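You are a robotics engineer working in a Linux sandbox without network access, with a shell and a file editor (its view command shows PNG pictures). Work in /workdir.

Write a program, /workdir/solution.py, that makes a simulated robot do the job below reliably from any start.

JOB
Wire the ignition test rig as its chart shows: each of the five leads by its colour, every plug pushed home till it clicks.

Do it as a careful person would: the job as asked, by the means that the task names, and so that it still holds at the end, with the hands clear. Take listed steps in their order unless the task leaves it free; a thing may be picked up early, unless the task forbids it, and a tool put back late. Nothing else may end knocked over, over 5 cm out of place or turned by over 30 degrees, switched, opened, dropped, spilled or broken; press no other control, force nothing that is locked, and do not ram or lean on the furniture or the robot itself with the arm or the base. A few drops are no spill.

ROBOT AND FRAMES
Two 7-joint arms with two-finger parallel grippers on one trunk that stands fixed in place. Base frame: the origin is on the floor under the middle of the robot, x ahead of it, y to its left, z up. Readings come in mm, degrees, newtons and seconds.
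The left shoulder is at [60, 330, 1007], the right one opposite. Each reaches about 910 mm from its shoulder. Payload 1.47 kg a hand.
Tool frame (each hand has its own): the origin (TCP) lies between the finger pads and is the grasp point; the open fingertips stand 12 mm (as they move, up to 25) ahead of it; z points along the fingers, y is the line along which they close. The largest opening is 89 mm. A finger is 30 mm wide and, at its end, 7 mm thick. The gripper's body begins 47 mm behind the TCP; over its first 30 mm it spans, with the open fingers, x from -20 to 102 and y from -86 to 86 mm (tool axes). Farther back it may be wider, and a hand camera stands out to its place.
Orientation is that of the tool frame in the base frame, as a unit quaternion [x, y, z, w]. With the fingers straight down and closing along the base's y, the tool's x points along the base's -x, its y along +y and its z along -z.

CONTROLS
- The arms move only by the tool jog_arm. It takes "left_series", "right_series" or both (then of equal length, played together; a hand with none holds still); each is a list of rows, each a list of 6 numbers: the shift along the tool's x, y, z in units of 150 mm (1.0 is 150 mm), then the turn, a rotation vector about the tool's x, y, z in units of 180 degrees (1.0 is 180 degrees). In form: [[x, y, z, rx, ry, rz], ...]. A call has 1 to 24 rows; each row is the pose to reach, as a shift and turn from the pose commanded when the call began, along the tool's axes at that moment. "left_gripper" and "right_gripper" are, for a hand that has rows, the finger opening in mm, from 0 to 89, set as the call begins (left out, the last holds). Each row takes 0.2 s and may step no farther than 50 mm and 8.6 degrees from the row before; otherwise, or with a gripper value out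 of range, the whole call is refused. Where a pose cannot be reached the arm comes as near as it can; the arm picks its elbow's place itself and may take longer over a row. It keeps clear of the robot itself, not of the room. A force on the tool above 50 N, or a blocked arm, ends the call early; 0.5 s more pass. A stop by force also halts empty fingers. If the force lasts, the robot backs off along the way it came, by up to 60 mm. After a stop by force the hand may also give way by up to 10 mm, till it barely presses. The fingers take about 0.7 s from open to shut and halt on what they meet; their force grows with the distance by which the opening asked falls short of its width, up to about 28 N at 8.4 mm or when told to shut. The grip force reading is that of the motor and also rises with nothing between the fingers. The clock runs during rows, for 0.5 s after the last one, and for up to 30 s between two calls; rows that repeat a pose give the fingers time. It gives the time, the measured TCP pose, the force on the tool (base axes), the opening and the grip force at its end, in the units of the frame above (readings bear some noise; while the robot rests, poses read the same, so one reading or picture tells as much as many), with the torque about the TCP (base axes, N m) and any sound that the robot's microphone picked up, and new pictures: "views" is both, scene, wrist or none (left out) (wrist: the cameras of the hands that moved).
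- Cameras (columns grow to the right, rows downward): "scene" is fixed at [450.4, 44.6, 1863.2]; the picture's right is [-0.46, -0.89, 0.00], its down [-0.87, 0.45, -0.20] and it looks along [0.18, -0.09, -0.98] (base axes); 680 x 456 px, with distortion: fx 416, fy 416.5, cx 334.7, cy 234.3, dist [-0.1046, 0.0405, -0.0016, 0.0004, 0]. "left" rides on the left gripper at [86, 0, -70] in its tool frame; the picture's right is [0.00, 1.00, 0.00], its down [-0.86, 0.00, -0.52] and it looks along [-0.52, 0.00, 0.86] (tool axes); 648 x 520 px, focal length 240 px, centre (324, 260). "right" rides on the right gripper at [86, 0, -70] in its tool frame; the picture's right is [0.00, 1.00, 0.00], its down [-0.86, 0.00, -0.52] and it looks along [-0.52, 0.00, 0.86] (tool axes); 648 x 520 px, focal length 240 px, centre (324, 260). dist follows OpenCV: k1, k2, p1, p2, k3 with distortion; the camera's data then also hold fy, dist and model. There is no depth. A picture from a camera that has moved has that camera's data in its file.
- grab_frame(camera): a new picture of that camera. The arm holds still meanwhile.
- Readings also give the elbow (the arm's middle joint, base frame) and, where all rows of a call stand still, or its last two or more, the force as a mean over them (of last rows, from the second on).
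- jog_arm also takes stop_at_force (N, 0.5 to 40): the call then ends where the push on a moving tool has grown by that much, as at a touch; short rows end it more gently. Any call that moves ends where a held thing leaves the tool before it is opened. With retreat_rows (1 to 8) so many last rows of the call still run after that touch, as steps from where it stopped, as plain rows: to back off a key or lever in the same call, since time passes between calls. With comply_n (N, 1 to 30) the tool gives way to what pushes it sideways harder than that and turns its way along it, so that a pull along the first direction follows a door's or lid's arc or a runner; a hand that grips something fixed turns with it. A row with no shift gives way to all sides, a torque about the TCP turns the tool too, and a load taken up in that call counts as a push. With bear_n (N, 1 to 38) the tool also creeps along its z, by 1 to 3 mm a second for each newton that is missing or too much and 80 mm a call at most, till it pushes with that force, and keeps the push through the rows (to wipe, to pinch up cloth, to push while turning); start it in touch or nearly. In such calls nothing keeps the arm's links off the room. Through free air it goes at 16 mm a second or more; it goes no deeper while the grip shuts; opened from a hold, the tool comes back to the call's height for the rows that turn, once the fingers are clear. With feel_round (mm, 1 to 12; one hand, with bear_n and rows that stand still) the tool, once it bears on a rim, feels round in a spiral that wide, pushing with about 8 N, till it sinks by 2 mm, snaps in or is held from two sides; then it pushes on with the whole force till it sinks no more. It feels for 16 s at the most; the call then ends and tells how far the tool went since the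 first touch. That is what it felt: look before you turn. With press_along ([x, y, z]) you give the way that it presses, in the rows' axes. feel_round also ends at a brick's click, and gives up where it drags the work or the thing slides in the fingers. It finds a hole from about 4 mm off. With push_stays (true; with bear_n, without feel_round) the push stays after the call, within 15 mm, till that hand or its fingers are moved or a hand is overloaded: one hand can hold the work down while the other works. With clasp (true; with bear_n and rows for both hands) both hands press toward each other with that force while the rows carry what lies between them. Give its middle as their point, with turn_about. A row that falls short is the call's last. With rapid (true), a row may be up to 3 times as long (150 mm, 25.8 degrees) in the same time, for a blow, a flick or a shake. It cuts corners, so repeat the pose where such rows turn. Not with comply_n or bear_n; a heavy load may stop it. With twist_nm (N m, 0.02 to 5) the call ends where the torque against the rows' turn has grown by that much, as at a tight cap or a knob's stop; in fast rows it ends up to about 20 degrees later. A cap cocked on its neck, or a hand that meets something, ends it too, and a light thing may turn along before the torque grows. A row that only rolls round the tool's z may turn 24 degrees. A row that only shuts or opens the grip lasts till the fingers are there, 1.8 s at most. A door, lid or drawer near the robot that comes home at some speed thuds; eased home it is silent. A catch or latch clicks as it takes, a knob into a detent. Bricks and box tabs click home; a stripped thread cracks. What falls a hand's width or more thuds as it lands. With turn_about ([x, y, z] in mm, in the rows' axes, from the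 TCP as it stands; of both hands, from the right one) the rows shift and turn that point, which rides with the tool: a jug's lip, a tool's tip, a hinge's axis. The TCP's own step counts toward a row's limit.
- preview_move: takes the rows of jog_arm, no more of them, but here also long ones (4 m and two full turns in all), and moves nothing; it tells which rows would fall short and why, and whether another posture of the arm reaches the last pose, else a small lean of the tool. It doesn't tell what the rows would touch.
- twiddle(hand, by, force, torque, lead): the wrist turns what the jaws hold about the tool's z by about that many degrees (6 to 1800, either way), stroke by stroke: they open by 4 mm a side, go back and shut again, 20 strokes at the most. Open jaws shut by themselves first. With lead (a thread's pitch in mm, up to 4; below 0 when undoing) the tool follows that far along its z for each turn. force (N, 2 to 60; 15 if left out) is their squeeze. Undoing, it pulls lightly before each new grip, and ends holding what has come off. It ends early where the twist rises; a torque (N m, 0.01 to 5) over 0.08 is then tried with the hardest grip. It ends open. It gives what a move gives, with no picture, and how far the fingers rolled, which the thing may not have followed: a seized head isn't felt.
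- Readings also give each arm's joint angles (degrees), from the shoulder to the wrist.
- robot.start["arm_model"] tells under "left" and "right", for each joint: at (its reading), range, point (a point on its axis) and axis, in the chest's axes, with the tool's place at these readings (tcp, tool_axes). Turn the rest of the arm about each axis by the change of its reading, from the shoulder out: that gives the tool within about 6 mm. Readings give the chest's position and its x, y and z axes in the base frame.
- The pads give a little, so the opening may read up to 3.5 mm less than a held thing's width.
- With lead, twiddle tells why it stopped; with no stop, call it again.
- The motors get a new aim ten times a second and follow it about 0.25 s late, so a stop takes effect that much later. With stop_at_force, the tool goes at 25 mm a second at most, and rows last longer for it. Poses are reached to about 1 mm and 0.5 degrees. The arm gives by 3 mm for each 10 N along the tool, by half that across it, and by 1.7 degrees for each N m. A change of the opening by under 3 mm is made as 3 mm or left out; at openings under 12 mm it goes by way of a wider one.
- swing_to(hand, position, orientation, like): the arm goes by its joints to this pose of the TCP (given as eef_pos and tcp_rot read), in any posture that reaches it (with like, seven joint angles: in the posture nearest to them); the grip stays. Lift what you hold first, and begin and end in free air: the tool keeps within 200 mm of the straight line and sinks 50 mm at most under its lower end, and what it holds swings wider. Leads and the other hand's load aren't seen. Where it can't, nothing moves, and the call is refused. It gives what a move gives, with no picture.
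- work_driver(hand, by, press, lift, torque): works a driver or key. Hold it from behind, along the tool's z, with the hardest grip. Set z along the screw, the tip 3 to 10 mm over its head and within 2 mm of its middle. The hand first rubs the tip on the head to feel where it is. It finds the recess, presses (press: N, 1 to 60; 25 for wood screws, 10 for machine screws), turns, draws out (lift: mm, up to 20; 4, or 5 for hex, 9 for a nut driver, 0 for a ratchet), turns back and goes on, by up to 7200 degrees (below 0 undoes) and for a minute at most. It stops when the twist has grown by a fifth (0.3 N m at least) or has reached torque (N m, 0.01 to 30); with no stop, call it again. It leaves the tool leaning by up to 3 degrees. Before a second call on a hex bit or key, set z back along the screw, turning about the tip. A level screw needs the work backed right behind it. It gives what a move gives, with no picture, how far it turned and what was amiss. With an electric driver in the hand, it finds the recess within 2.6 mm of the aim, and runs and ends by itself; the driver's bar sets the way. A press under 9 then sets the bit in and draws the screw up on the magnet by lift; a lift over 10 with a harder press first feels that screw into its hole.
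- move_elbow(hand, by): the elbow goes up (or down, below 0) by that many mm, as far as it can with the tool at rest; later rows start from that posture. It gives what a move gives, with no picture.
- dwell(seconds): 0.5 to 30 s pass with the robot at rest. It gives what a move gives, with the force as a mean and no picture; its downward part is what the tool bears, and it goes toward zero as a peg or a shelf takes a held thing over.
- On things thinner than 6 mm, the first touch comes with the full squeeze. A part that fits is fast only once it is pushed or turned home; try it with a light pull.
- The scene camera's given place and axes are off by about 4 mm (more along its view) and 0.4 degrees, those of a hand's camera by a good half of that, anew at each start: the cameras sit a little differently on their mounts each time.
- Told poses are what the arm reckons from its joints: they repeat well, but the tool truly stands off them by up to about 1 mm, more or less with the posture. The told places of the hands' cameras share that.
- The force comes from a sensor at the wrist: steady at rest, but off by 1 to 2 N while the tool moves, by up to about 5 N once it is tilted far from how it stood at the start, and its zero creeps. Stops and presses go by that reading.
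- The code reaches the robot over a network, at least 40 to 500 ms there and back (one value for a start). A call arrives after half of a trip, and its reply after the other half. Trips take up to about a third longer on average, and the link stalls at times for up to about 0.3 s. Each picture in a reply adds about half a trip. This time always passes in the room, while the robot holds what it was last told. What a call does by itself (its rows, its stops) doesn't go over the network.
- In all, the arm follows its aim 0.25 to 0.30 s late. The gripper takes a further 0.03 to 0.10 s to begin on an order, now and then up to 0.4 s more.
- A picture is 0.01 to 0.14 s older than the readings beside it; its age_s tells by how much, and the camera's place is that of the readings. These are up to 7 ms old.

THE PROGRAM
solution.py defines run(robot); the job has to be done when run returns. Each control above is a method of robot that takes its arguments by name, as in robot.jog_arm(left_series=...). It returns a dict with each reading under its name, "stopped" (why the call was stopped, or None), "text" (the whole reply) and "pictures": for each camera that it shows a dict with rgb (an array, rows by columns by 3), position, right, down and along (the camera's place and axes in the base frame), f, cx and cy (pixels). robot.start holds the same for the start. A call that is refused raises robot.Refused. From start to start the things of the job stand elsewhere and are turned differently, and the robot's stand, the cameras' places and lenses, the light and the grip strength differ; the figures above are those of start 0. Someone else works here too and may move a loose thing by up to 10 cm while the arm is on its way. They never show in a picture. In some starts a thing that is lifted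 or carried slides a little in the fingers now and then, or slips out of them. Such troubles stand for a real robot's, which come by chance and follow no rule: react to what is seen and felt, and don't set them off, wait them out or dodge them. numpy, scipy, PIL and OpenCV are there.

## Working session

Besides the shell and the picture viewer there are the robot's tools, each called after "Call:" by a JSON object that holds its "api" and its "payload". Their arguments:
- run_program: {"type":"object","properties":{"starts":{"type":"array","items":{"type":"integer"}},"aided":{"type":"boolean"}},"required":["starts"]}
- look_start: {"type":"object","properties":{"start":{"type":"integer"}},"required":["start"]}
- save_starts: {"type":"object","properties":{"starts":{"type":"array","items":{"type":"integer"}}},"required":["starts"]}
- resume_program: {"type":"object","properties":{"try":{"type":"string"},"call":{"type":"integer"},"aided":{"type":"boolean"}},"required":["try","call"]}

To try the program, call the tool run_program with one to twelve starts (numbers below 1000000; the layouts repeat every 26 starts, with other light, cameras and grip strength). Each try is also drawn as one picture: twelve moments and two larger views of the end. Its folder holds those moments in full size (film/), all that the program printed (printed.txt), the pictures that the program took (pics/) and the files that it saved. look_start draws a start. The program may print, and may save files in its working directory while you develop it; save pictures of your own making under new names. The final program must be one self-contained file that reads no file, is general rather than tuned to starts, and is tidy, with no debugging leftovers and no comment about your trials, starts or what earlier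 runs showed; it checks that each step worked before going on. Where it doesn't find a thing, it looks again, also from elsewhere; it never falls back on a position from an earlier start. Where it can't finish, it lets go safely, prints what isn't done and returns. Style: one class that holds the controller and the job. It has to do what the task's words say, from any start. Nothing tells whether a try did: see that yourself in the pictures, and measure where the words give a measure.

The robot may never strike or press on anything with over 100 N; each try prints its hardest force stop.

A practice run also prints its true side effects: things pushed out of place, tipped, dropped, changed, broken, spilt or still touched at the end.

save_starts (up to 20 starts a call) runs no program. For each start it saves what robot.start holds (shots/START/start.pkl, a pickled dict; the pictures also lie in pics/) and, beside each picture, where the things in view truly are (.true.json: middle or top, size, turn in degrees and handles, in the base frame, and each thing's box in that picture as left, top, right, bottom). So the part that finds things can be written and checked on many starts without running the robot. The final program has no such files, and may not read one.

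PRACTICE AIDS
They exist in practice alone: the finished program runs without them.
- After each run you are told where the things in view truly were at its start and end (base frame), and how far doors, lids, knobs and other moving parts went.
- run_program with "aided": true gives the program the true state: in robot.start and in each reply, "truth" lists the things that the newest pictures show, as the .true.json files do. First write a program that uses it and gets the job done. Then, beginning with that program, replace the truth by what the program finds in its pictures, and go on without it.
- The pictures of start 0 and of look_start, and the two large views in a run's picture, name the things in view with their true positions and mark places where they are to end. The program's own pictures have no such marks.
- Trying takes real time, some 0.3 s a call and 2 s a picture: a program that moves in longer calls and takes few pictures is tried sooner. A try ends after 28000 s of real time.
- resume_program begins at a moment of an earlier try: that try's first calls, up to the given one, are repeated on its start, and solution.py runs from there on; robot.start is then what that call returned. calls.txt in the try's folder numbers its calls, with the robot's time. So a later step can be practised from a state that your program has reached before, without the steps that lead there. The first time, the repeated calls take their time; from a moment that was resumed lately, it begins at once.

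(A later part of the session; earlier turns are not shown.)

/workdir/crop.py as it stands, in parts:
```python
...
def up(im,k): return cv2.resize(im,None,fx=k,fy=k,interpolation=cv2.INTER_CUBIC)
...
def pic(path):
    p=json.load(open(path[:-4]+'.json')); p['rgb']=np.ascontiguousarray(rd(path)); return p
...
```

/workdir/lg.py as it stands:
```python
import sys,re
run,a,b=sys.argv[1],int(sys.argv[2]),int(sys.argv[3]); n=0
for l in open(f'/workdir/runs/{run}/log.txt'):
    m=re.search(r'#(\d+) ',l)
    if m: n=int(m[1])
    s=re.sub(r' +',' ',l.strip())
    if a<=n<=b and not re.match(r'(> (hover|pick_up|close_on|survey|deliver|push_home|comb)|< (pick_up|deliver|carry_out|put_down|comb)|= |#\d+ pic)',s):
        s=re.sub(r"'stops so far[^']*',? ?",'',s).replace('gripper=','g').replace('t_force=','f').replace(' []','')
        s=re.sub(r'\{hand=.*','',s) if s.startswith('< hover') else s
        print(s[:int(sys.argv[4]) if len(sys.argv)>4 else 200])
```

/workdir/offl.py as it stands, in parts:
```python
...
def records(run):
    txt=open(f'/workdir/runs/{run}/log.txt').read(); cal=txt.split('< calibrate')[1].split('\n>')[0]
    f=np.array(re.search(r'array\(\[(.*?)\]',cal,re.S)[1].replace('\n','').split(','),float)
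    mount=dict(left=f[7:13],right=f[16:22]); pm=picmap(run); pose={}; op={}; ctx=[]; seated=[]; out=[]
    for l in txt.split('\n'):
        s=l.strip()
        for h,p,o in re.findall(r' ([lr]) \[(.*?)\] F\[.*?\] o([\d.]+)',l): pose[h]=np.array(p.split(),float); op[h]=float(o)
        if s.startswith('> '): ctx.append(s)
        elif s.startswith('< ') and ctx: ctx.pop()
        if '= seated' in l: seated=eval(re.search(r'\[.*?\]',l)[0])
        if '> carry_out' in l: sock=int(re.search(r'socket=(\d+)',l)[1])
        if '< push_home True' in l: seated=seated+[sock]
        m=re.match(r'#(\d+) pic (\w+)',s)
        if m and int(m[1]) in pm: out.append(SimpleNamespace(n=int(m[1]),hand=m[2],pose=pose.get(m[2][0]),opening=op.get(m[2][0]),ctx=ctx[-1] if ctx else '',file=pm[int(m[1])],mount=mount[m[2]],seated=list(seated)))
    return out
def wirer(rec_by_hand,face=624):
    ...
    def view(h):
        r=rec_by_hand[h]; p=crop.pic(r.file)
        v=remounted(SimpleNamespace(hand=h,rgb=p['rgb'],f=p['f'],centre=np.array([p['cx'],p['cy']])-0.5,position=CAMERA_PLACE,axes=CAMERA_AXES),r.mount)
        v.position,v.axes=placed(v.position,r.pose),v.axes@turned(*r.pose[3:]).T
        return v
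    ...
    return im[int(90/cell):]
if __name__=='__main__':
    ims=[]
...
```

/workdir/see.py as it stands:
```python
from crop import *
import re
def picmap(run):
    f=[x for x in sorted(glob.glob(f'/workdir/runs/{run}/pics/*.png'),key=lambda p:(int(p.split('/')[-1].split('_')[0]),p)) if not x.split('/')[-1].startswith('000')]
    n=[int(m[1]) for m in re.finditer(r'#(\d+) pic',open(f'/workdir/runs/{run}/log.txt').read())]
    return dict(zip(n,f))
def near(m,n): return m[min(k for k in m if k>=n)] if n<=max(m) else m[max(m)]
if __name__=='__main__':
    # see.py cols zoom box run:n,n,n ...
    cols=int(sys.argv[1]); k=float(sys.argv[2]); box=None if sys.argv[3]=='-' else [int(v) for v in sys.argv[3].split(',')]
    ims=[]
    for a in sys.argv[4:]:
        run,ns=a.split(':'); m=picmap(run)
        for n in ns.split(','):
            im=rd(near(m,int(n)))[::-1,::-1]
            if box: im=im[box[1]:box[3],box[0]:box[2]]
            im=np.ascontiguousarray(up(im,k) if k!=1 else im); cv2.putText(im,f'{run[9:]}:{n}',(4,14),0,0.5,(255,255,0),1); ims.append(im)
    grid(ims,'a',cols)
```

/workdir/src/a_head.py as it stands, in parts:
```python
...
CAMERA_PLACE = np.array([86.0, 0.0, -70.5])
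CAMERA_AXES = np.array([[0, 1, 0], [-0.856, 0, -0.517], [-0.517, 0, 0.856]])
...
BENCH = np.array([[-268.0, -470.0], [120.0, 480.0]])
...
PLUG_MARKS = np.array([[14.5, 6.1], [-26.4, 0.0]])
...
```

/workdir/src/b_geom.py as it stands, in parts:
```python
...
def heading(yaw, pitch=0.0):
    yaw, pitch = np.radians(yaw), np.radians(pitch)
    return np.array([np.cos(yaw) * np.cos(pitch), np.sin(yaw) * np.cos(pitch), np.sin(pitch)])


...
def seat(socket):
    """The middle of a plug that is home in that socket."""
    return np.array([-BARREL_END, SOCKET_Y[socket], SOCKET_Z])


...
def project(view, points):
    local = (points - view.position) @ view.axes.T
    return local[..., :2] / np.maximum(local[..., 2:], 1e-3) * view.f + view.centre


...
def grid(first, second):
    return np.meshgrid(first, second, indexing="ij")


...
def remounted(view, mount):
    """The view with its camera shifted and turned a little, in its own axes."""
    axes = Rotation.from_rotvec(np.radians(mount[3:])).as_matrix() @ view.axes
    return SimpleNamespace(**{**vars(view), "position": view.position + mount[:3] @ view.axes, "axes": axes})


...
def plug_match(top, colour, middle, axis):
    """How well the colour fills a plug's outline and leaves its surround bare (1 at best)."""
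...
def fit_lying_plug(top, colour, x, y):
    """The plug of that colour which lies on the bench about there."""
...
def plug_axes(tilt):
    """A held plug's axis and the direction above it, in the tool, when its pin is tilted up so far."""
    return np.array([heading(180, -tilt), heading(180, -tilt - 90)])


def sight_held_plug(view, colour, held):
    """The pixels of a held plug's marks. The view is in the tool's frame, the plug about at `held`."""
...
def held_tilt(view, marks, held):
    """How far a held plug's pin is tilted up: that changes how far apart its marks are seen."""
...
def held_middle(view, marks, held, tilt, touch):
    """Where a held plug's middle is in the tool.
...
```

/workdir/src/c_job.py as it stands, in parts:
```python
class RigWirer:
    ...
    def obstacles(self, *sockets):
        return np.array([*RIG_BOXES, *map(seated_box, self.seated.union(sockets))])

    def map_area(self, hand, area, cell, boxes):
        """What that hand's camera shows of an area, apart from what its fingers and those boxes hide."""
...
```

```bash
cd /workdir; python3 summ.py '014_*' -b | cut -c1-200 | head -70
```

```text
== 014_start1 t 552 | seated 10
  #156 red(-167,-68,-80 q0.80 c[115, 50, 0]) r>9 H:q0.82 c[32, 138]
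  #180 green(-108,91,108 q0.68 c[15, 84, 14]) l>1 H:q0.72 G13 z19.1 DOWN
  #231 CHECK_SEATS [] TAKE[4] TAKE[8]
== 014_start2 t 2521 | seated 9
  #43 red(-141,-53,-121 q0.76 c[101, 0, 47]) r>9 H:q0.72 G-13 c[0, 67] NOGRIP
  #72 yellow(-45,204,114 q0.83 c[0, 0, 62]) l>0 H:q0.88 L-10 c[0, 66] NOGRIP
  #83 yellow(-46,204,114 q0.83 c[0, 0, 61]) l>0 H:q0.88 L-10 G-13 c[0, 41] NOGRIP
  #112 yellow(-38,69,86 q0.58 c[0, 0, 4]) l>0 H:q0.89 L-10 c[0, 57]  o0.0 NOGRIP
  #130 yellow(-36,68,84 q0.59 c[0, 0, 0]) l>0 H:q0.88 L-10 G-13 z22. DOWN
  #151 yellow(-89,171,88 q0.86 c[0, 0, 0]) l>0 H:q0.89 z19.1 DOWN
  #166 yellow(-87,176,89 q0.84 c[0, 0, 0]) l>0 H:q0.89 z19.1 DOWN
  #181 yellow(-88,174,90 q0.83 c[0, 0, 0]) l>0 H:q0.89 z19.1 DOWN
  #215 black(-226,-172,-66 q0.72 c[0, 0, 28]) r>8 H:q0.67 G-13 z19.1 t0.4 OK
  #233 LAY_ANEW [YELLOW] TAKE[2] POP DOWN
  #245 CHECK_SEATS [] TAKE[8]
  #260 yellow(-157,134,107 q0.78 c[137, 0, 0]) l>0 H:q0.81 c[0, 152] NOGRIP
  #271 yellow(-126,142,35 q0.84 c[0, 0, 0]) l>0 H:q0.86 z19.1 DOWN
  #286 yellow(-138,152,36 q0.86 c[0, 0, 0]) l>0 H:q0.89 z19.1 DOWN
  #319 green(-108,-343,-89 q0.78 c[0, 0, 0]) r>5 HOIST H:q0.86 z19.1 t2.1 OK
  #378 yellow(-142,74,126 q0.73 c[0, 15, 146]) l>2 HOIST H:q0.63 c[0, 142] z22.9 DOWN
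  #417 yellow(-103,-24,-142 q0.83 c[0, 13, 114]) r>2 H:q0.71 G21 c[0, 57] z22.9 DOWN LOST THUD
  #431 yellow(-99,-26,-177 q0.85 c[16, 9, 67]) r>2 H:q0.78 G13 z19.1 DOWN
  #449 yellow(-96,-18,165 q0.84 c[0, 0, 0]) l>2 H:q0.84 FAIL
  #454 yellow(-96,-17,165 q0.85 c[1, 0, 0]) r>2 H:q0.85 FAIL
  #461 yellow(-96,-17,165 q0.85 c[0, 0, 0]) l>2 H:q0.85 FAIL
  #466 yellow(-96,-17,165 q0.85 c[0, 0, 0]) r>2 H:q0.85 FAIL
  #491 CHECK_SEATS [] TAKE[8]
  #506 yellow(-149,54,-79 q0.75 c[38, 68, 0]) r>2 H:q0.84 c[78, 36]
  #529 CHECK_SEATS [] TAKE[8]
  #544 yellow(-193,119,-88 q0.86 c[0, 0, 0]) r>2 H:q0.89 z19.1 t15.8 t15.8 t15.8 MISS DOWN
  #569 yellow(-228,130,-93 q0.87 c[0, 0, 0]) r>2 H:q0.89 z19.1 t15.8 t15.8 t15.8 MISS DOWN
  #594 yellow(-225,133,-94 q0.87 c[0, 0, 0]) r>2 H:q0.89 z19.1 t15.8 t15.8 t15.8 MISS DOWN
  #619 yellow(-222,145,-90 q0.88 c[0, 0, 0]) r>2 H:q0.89 z19.1 t15.8 t15.8 t15.8 MISS DOWN
  #644 yellow(-224,147,-90 q0.87 c[0, 0, 0]) r>2 H:q0.89 z19.1 t15.8 t15.8 t15.8 MISS DOWN
  #669 yellow(-224,163,-92 q0.86 c[0, 0, 0]) r>2 H:q0.89 z19.1 t15.8 t15.8 t15.8 MISS DOWN
  #694 yellow(-224,177,-89 q0.85 c[0, 0, 0]) r>2 H:q0.88 z19.1 t15.8 t15.8 t15.8 MISS DOWN
  #736 CHECK_SEATS [] TAKE[8]
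  #751 yellow(-202,128,-75 q0.86 c[0, 0, 0]) r>2 H:q0.89 z19.1 t15.8 t15.8 t15.8 MISS DOWN
  #776 yellow(-226,131,-87 q0.86 c[0, 0, 0]) r>2 H:q0.89 z19.1 t-15.2 t15.8 t15.8 MISS DOWN
  #807 yellow(-228,141,-96 q0.86 c[0, 0, 0]) r>2 H:q0.89 z19.1 t15.8 t15.8 t15.8 MISS DOWN
  #832 yellow(-223,144,-92 q0.86 c[0, 0, 0]) r>2 H:q0.89 z19.1 t15.8 t-16.4 t14.5 MISS DOWN
  #863 yellow(-226,142,-98 q0.86 c[0, 0, 0]) r>2 H:q0.89 z19.1 t15.8 t15.8 t15.8 MISS DOWN
  #888 yellow(-223,148,-96 q0.86 c[0, 0, 0]) r>2 H:q0.89 z19.1 t15.8 t15.8 t15.8 MISS DOWN
  #913 yellow(-224,162,-95 q0.86 c[0, 0, 0]) r>2 H:q0.89 z19.1 t15.8 t-16.4 t8.2 MISS DOWN
  #944 yellow(-223,172,-91 q0.87 c[0, 0, 0]) r>2 H:q0.89 z19.1 t15.8 t15.8 t15.8 MISS DOWN
  #969 LAY_ANEW [YELLOW] TAKE[0] POP t-1.8 t-1.5 feel OK
  #992 CHECK_SEATS [] TAKE[8]
  #1007 yellow(-203,129,-90 q0.86 c[0, 0, 0]) r>2 H:q0.89 z19.1 t15.8 t15.8 t15.8 MISS DOWN
== 014_start3 t 738 | seated 10
  #43 yellow(-53,-22,-89 q0.87 c[24, 0, 0]) r>2 H:q0.89 L5 c[0, 111] z20.6 t11.4 t12.0 feel SHORT#62 SHORT#63 SHORT#64 t5.2 MISS DOWN
  #116 yellow(-145,-123,-90 q0.85 c[0, 0, 0]) r>2 H:q0.89 z19.1 t8.3 t1.0 feel OK
  #159 red(-134,-34,-112 q0.76 c[46, 12, 65]) r>9 H:q0.70 G21 c[12, 95] z22.9 DOWN
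  #174 red(-118,-93,-113 q0.77 c[0, 0, 0]) r>9 H:q0.84 z19.1 t-7.8 t-7.8 feel OK
  #217 blue(-103,-5,65 q0.85 c[0, 31, 69]) l>3 H:q0.88 G21 c[0, 88] z22.6 DOWN
  #285 CHECK_SEATS [] TAKE[8]
== 014_start6 t 504 | seated 10
  #100 black(-209,319,72 q0.64 c[0, 0, 0]) l>4 H:q0.65 z19.1 t-0.4 t-0.1 feel OK
  #162 red(-131,-185,-107 q0.73 c[39, 9, 0]) r>9 H:q0.76 G-13 c[0, 25] z23. t2.4 OK
  #218 CHECK_SEATS [] TAKE[8]
```

```bash
cd /workdir && python3 offl.py 014_start2:25,43,72,112,151,166,233,260,319,378,449,544 && cp v/a.png v/b.png && python3 see.py 6 1 224,160,444,400 014_start2:556,557,581,606,790,791 014_start3:55,58,65,130,133,188
```

```text
(no output)
```

View /workdir/v/b.png

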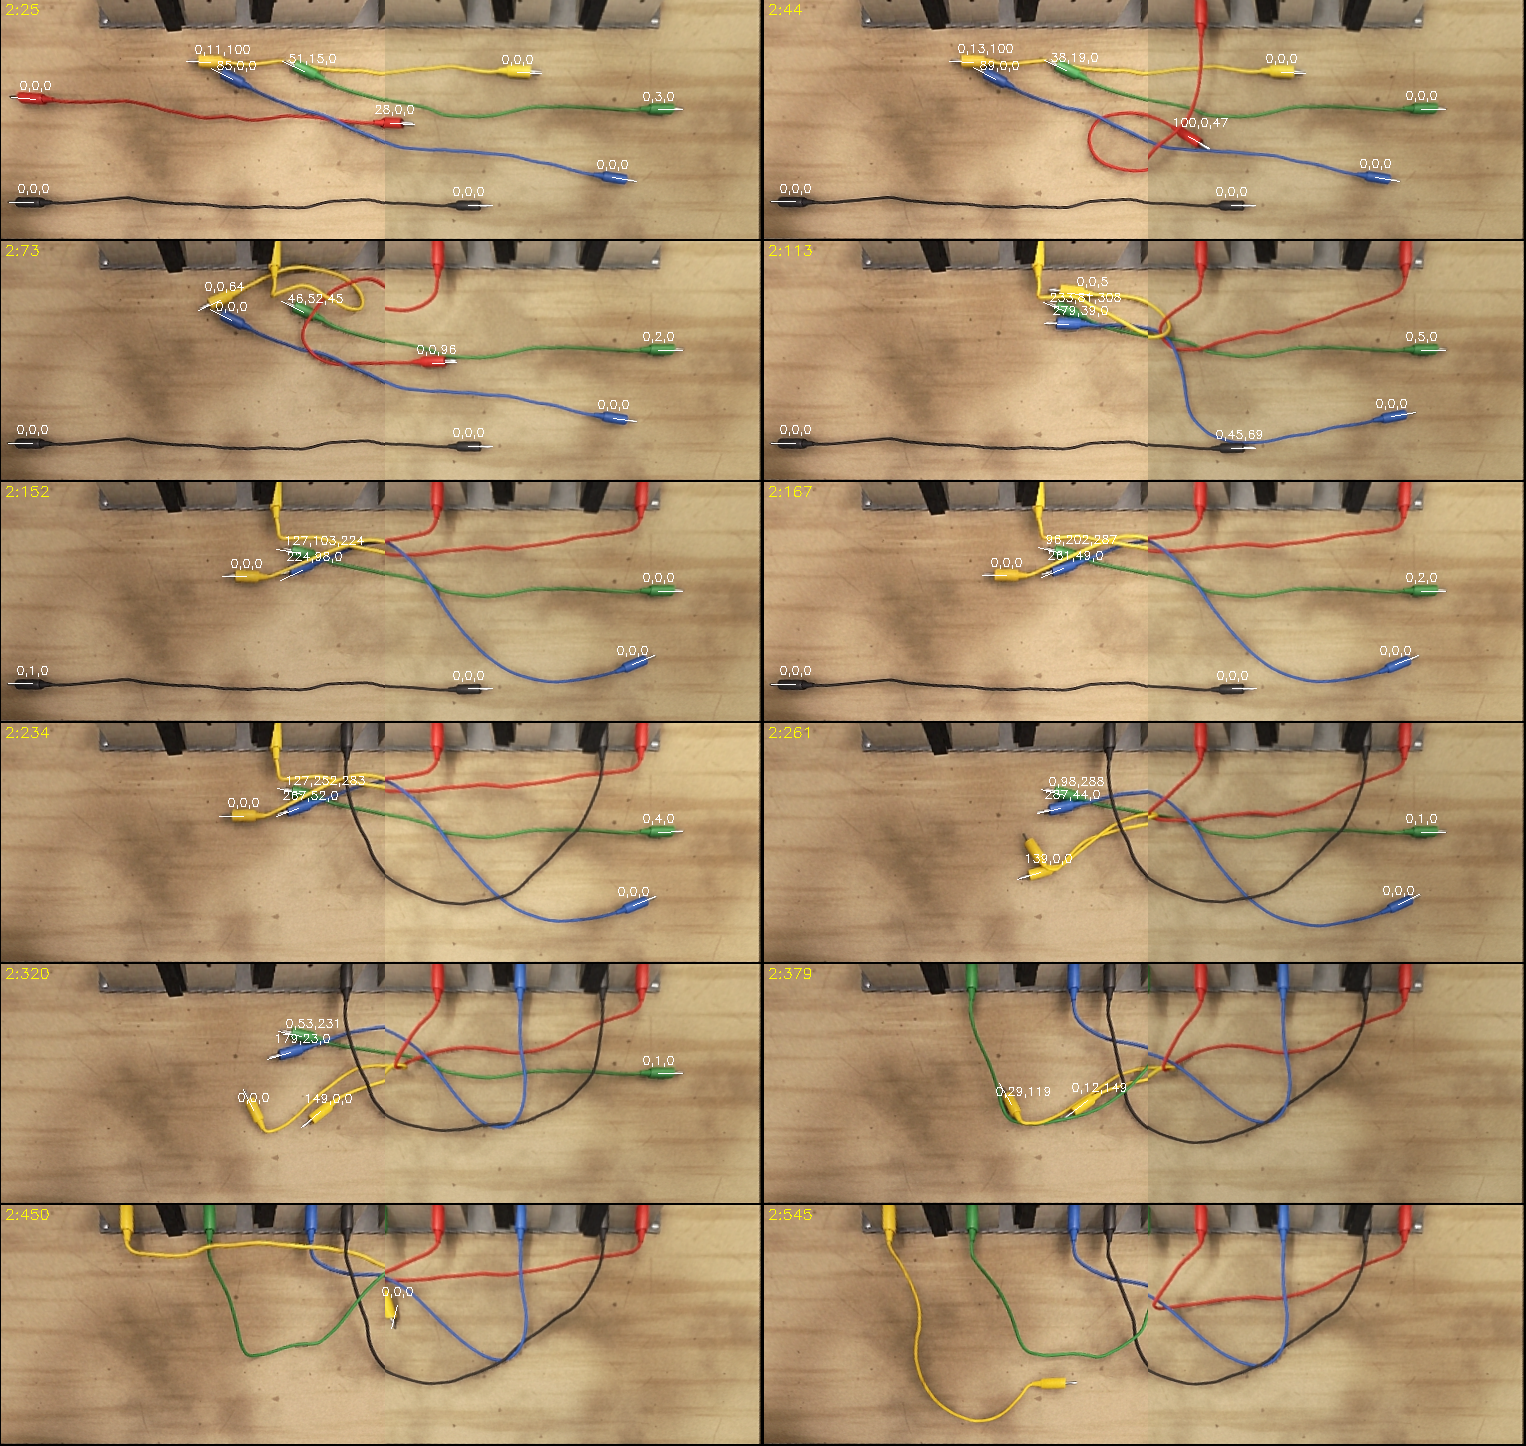

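View /workdir/v/a.png

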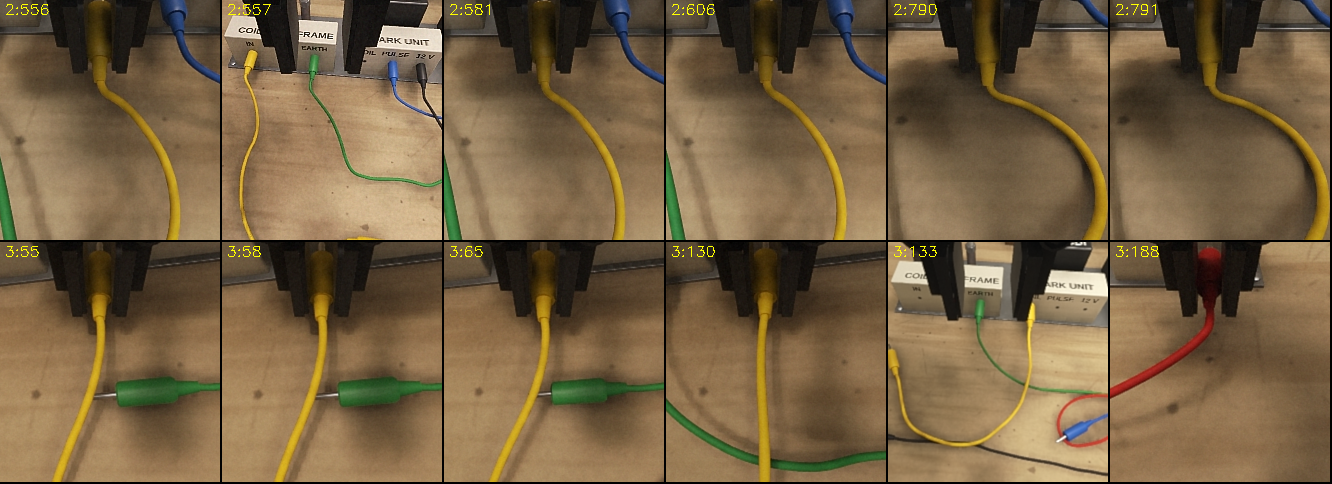

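```bash
cd /workdir && python3 lg.py 014_start2 549 566 150; python3 lg.py 014_start3 52 67 210; cat > ih3.py <<'EOF'
from offl import *
def inhand(run):
    txt=open(f'/workdir/runs/{run}/log.txt').read(); out=[]
    for r in records(run):
        m=re.match(r'> push_home \[(\w+) (\w+) \[(.*?)\] (\d+) (-?\d+)',r.ctx)
        if m:
            r.colour=m[2]; r.held=np.array(m[3].split(),float); r.socket=int(m[4]); r.roll=int(m[5]); p=crop.pic(r.file)
            r.view=remounted(SimpleNamespace(hand=r.hand,rgb=p['rgb'],f=p['f'],centre=np.array([p['cx'],p['cy']])-0.5,position=CAMERA_PLACE,axes=CAMERA_AXES),r.mount); r.run=run; out.append(r)
    return out
def tile(r,k=4):
    marks=sight_held_plug(r.view,r.colour,r.held); t=held_tilt(r.view,marks,r.held)
    x0,x1,y0,y1=324-22,324+22,245,385
    im=r.view.rgb[y0:y1,x0:x1].astype(np.float32); im=np.ascontiguousarray(up((255*(im/255)**0.6).astype(np.uint8),k))
    nom=project(r.view,r.held+PLUG_MARKS@plug_axes(0))
    for m in marks: y=int((m[1]-y0+.5)*k); cv2.line(im,(0,y),(30,y),(255,255,255),1)
    for m in nom: y=int((m[1]-y0+.5)*k); cv2.line(im,(44*k-30,y),(44*k,y),(0,255,255),1)
    im=np.ascontiguousarray(im[::-1,::-1]); cv2.putText(im,f'{r.run[9:]}:{r.n} t{t:.1f}',(4,14),0,0.45,(255,255,255),1); return im
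if __name__=='__main__':
    ims=[]
    for a in sys.argv[1:]:
        run,ns=a.split(':'); R=inhand(run)
        for n in ns.split(','): ims.append(tile(min(R,key=lambda r:abs(r.n-int(n)))))
    crop.grid(ims,'a',8)
EOF
python3 ih3.py 014_start2:556,788,792,980 014_start3:55,65,126,130
```

```text
#549 t1302 r [-191.6 122.3 45.4 -90.2 -0.2 0.1] F[0.1, 0.1, 0.1] o24.5 g24.0
#550 t1305 r [-192. 122.7 25.1 -90. 0.4 0.2] F[0.2, 0.3, 0.6] o24.5 f2.5
#551 t1306 r [-191.9 122.7 25.1 -90. 0.3 0.3] F[0.1, 0.3, 0.2] o24.5
#552 t1308 r [-191.9 122.7 25.2 -90. 0.3 0.3] F[0.5, 0.3, 0.8] o13.0 g0.0
< close_on [-6. 0. 19.1]
#553 t1318 r [-45.3 142. 55.4 0. -0.2 -0.1] F[0.4, -0.1, -0.1] o13.0 f6
~ held_tilt 15.8
~ held_middle [15.8 None] [-2.9 0. 15. ]
~ held_tilt 15.8
~ held_middle [15.8 None] [-2.9 0. 15. ]
~ held_tilt 15.8
~ held_middle [0.0 None] [-11.4 0. 19.1]
#557 t1320 r [-48.1 141.4 56.4 0. 0. 0.5] F[0.2, -0.1, 0.0] o13.0 f6
#558 t1321 r [-46.8 141.9 56.4 0. -0.2 -0.1] F[0.2, 0.1, -0.3] o13.0 f6
#559 t1324 r [-30.1 142.9 55.6 0. 0.3 -0.2] F[0.0, 0.3, -0.2] o13.0 f6
#560 t1327 r [-27.2 145.2 50.2 0.1 -0.9 -0.5] F[0.1, 0.3, -0.4] o13.0 f22.639444872453602
#561 t1331 r [-25. 147.7 47.9 0.3 -5.2 -0.6] F[-1.7, -0.1, -0.4] o13.0 f22.49009804864072
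#562 t1333 r [-47.1 148.2 48.1 0.3 -5.2 -0.4] F[0.4, 0.0, -0.6] o13.0
< push_home False
#563 t1338 r [-121.3 141.8 94.8 0. -0.2 -0.2] F[0.5, 0.3, -0.1] o13.0 f6
> put_down [right [-6. 0. 19.1] {middle=[-223. 130. 6.5] yaw=-90.0 cost=1.7}]
#564 t1345 r [-222. 136. 32.9 -90. -0.2 0.4] F[0.4, 0.1, 0.0] o13.0 f6
#565 t1347 r [-223.3 136.2 29. -90. -0. -0.3] F[0.3, 0.0, 1.0] o13.0 f3
#566 t1349 r [-223.3 136.2 29. -90. -0. -0.3] F[0.2, 0.4, 0.1] o22.3 g22.0
#52 t126 r [-44.6 138. 57.4 -0. -0.1 10.1] F[0.3, 0.3, -0.1] o13.0 f6
~ held_tilt 11.4
~ held_middle [11.4 None] [-0.7 -0. 17.6]
#54 t128 r [-36. 139.5 52. -0.2 -7.2 9.9] F[0.2, 0.2, -0.2] o13.0 f6
#55 t129 r [-32.9 139.4 52.5 0.4 -7. 10. ] F[0.1, 0.1, -0.3] o13.0 f6
#56 t131 r [-31.6 139.8 52.1 0.4 -7.4 10. ] F[-0.4, 0.1, -0.3] o13.0 f6
#57 t132 r [-36.1 139.5 51.6 -0.2 -6.7 10. ] F[0.1, 0.0, -0.3] o13.0
~ held_tilt 12.0
~ held_middle [12.0 [-31.6 139.8 52.1 0.4 -7.4 10. ]] [-5.6 -0. 21.6]
#59 t134 r [-39.7 138.9 57.2 0.2 -7.5 9.9] F[0.1, 0.1, -0.5] o13.0 f6
#60 t136 r [-37.6 138.5 55.7 -0. -6.7 10. ] F[0.2, 0.1, -0.3] o13.0 f6
#61 t138 r [-31.7 138.7 55.2 0.2 -7.2 9.9] F[-1.0, 0.0, -0.4] o13.0 f6
#62 t151 r [-24.8 136.7 60.6 0.7 -8.5 10.6] F[-2.3, -1.5, 0.0] o13.0 bear_n=10 l_round=5 s_along=[-0.992546151641322, 1.2155184676135683e-16, -0.12186934340514748] ['right hand out of reach, approached as far a
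#63 t152 r [-24.8 136.8 60.6 0.8 -8.6 10.5] F[-6.1, -0.9, 1.0] o13.0 f20.254093956450802 ['right hand out of reach, approached as far as the arm can: row 4 (row 4: the arm is stretched; short by 4.0 mm and 0.0 
#64 t154 r [-23.8 136.3 58.5 1.1 -8.6 10.8] F[-3.9, 2.0, -2.3] o13.0 f16.753400925303435 ['right hand out of reach, approached as far as the arm can: row 5 (row 5: the arm is stretched; short by 3.0 mm and 3.0 
#65 t156 r [-37.5 133.8 60. 0.9 -8.2 10.7] F[0.0, 0.3, -0.3] o13.0
~ held_tilt 5.2
~ held_middle [0.0 [-31.6 139.8 52.1 0.4 -7.4 10. ]] [-5.4 -0. 19.5]
#67 t158 r [-42.2 138.7 56.5 -0.1 -0.5 10.3] F[0.2, 0.2, -0.1] o13.0 f6
```

View /workdir/v/a.png

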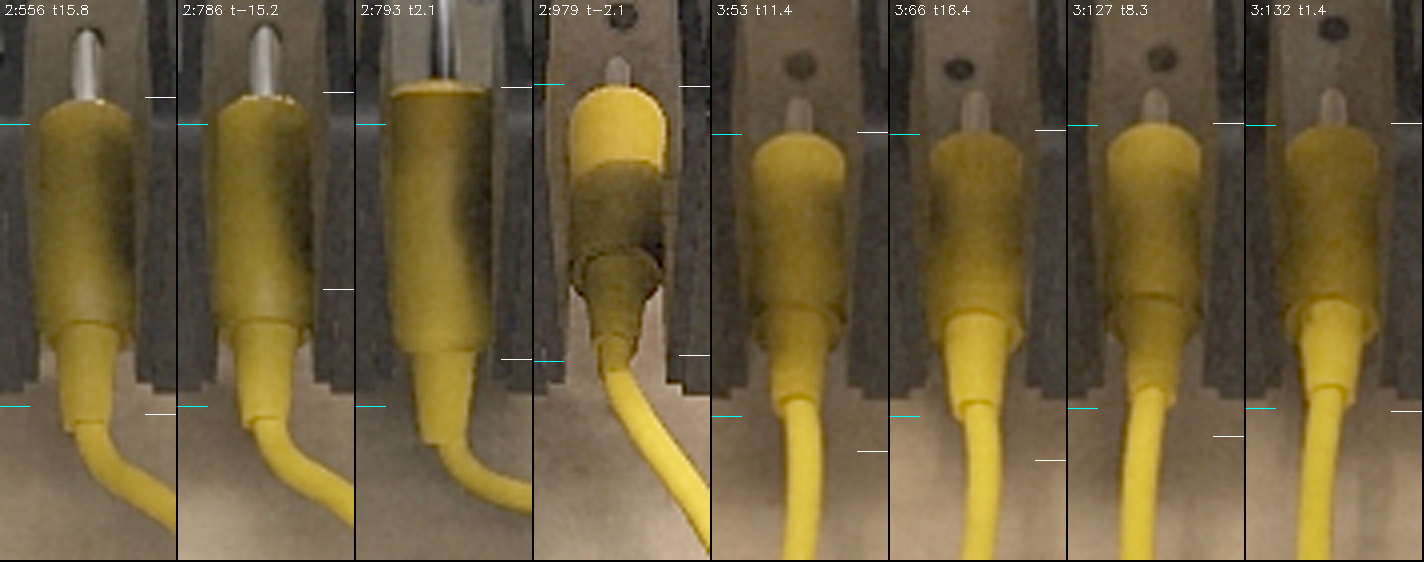

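```bash
cd /workdir && cat > t3.py <<'EOF'
from ih3 import *
import glob,os
rows=[]
for run in [os.path.basename(p) for a in sys.argv[1:] for p in sorted(glob.glob(f'runs/{a}'))]:
    last=None; out=[]
    for r in inhand(run):
        if r.ctx+str(r.seated)==last and r.n-ln<12: ln=r.n; continue
        last=r.ctx+str(r.seated); ln=r.n
        if r.n>600: continue
        marks=sight_held_plug(r.view,r.colour,r.held); t=held_tilt(r.view,marks,r.held)
        m=held_middle(r.view,marks,r.held,0,None); d=r.held[0]-m[0]
        rows.append((d,t))
        if abs(d)>1.2 or abs(t)>2.5: out.append(f'#{r.n}{r.colour[:3]} z{r.held[2]:.0f} d{d:.1f} t{t:.1f}')
    print(run,' | '.join(out))
rows=np.array(rows); print(len(rows),np.percentile(rows[:,0],[10,25,50,75,90]),np.percentile(rows[:,1],[10,25,50,75,90]))
EOF
python3 t3.py '011_*' '014_*'; python3 lg.py 014_start2 449 456 260; grep -A40 "> check_seats" runs/014_start6/log.txt | grep -E "gap_at \[black|take_seated|push_on|t_force|gripper=0" | cut -c1-150
```

```text
011_start0 #87gre z19 d1.6 t-3.8 | #318red z23 d-1.4 t-6.0
011_start10 #35red z19 d1.4 t-0.8 | #154yel z23 d-1.3 t-2.6 | #171gre z24 d-0.1 t-3.2 | #264blu z19 d1.3 t-0.8
011_start25 #72yel z22 d2.4 t7.8 | #175red z19 d1.9 t0.3
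011_start3 #34gre z19 d2.1 t0.8 | #51yel z21 d1.6 t1.4 | #68yel z19 d3.0 t3.1 | #103red z19 d1.3 t1.5 | #138blu z19 d1.5 t1.5 | #236bla z19 d2.6 t1.5
014_start1 
014_start2 #311blu z19 d2.0 t0.3 | #370gre z19 d1.8 t1.3 | #554yel z19 d5.4 t15.8 | #579yel z19 d5.4 t15.8
014_start3 #53yel z21 d0.5 t11.4 | #127yel z19 d0.4 t8.3 | #151yel z19 d1.3 t0.7 | #185red z19 d0.7 t-7.8 | #242blu z19 d2.0 t1.1
014_start6 #173red z23 d4.0 t2.1
86 [-0.71 -0.2   0.46  1.1   1.93] [-1.82 -0.78 -0.04  1.05  1.82]
#449 t1038 l [-150.4 190.1 240.6 5.1 0.1 -0.2] F[-0.8, -0.5, 0.7] o24.1 | r [-150.2 -189.7 239.9 -5.4 -0.2 0.1] F[0.4, 0.2, -0.2] o23.8 g24.0 g24.0
< survey [yellow(-96,-18,165 q0.84 c[0, 0, 0])]
> carry_out [{plug=yellow(-96,-18,165 q0.84 c[0, 0, 0]) hand=left socket=2 path=[] cost=12.5}]
#452 t1044 l [-90.9 -19.2 101.7 165. 0.4 -0.1] F[-0.6, -0.7, 0.6] o24.1 | r [-225. -382.5 260.2 -9.8 0. -0.1] F[0.5, 0.6, 0.0] o23.8 g24.0 g24.0
< hover [yellow(-96,-18,165 q0.84 c[0, 0, 0]) None]
#454 t1049 l [-149.4 190.5 240.1 5. 0.2 0.1] F[-0.7, -0.6, 0.3] o24.1 | r [-149.5 -190. 240.6 -4.9 -0. 0.1] F[0.9, 0.1, 0.1] o23.8 g24.0 g24.0
< survey [yellow(-96,-17,165 q0.85 c[1, 0, 0])]
> carry_out [{plug=yellow(-96,-17,165 q0.85 c[1, 0, 0]) hand=right socket=2 path=[] cost=15.1}]
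  ~ gap_at [black 4] -1.0
  > take_seated [8]
    #226 t489 r [ -27.7 -262.6   55.2    0.2    0.1    0.1] F[-0.2, 0.1, 0.4] o21.6 t_force=4 
    #227 t490 r [ -27.9 -262.9   55.1    0.1    0.1   -0. ] F[-0.4, -0.8, 0.5] o12.8 gripper=0.0 
  < take_seated right
  > push_on [right 8 inf]
    #228 t492 r [ -27.  -263.4   54.1    0.1   -0.8    0.2] F[-0.9, -0.3, 0.3] o12.8 t_force=21.97530492340404 
    #229 t496 r [ -26.2 -263.3   54.    -0.2   -1.9    0.2] F[-3.0, -0.7, 1.1] o12.8 t_force=22.00501256289338 
  < push_on None
```

```bash
cd /workdir && cat > t4.py <<'EOF'
from offl import *
ims=[]
def show(top,col,k=2):
    a=top.rgb.copy(); a[~top.seen]//=2
    return np.ascontiguousarray(up(np.hstack([a[::-1,::-1],np.dstack([(top.maps[col]*255).astype(np.uint8)]*3)[::-1,::-1]]),k))
for r in records('014_start2'):
    if r.n in (453,459):
        w=wirer({r.hand:r}); c=np.array([-96,-18.]); top=w.map_area(r.hand,np.clip(c+np.array([[-75.],[75.]]),*BENCH),0.8,w.obstacles()); p=fit_lying_plug(top,'yellow',*c); print(r.n,p.middle,p.yaw,p.quality); ims.append(show(top,'yellow',1.7))
for run in ('014_start6','014_start1'):
  for r in [r for r in records(run) if r.ctx.startswith('> check_seats')][1:4:2]:
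    w=wirer({r.hand:r}); top=w.map_area(r.hand,np.array([[-110,-330],[40,-150]]),1.0,[])
    print(run,r.n,np.round([plug_match(top,'black',seat(8)-(g,0,0),heading(0)) for g in (-4,-2,0,2,4,8,12)],2)); ims.append(show(top,'black',1.7))
crop.grid(ims,'a',2)
EOF
python3 t4.py
```

```text
453 [-104.4  -11.7    6.5] 166.0 0.3869179179893094
459 [-96.6 -10.8   6.5] 139.0 0.2415476738748162
014_start6 221 [0.34 0.36 0.36 0.33 0.29 0.23 0.22]
014_start6 224 [0.4  0.41 0.41 0.37 0.32 0.23 0.21]
014_start1 234 [0.45 0.47 0.48 0.44 0.38 0.27 0.24]
014_start1 237 [0.41 0.43 0.43 0.38 0.32 0.23 0.2 ]
```

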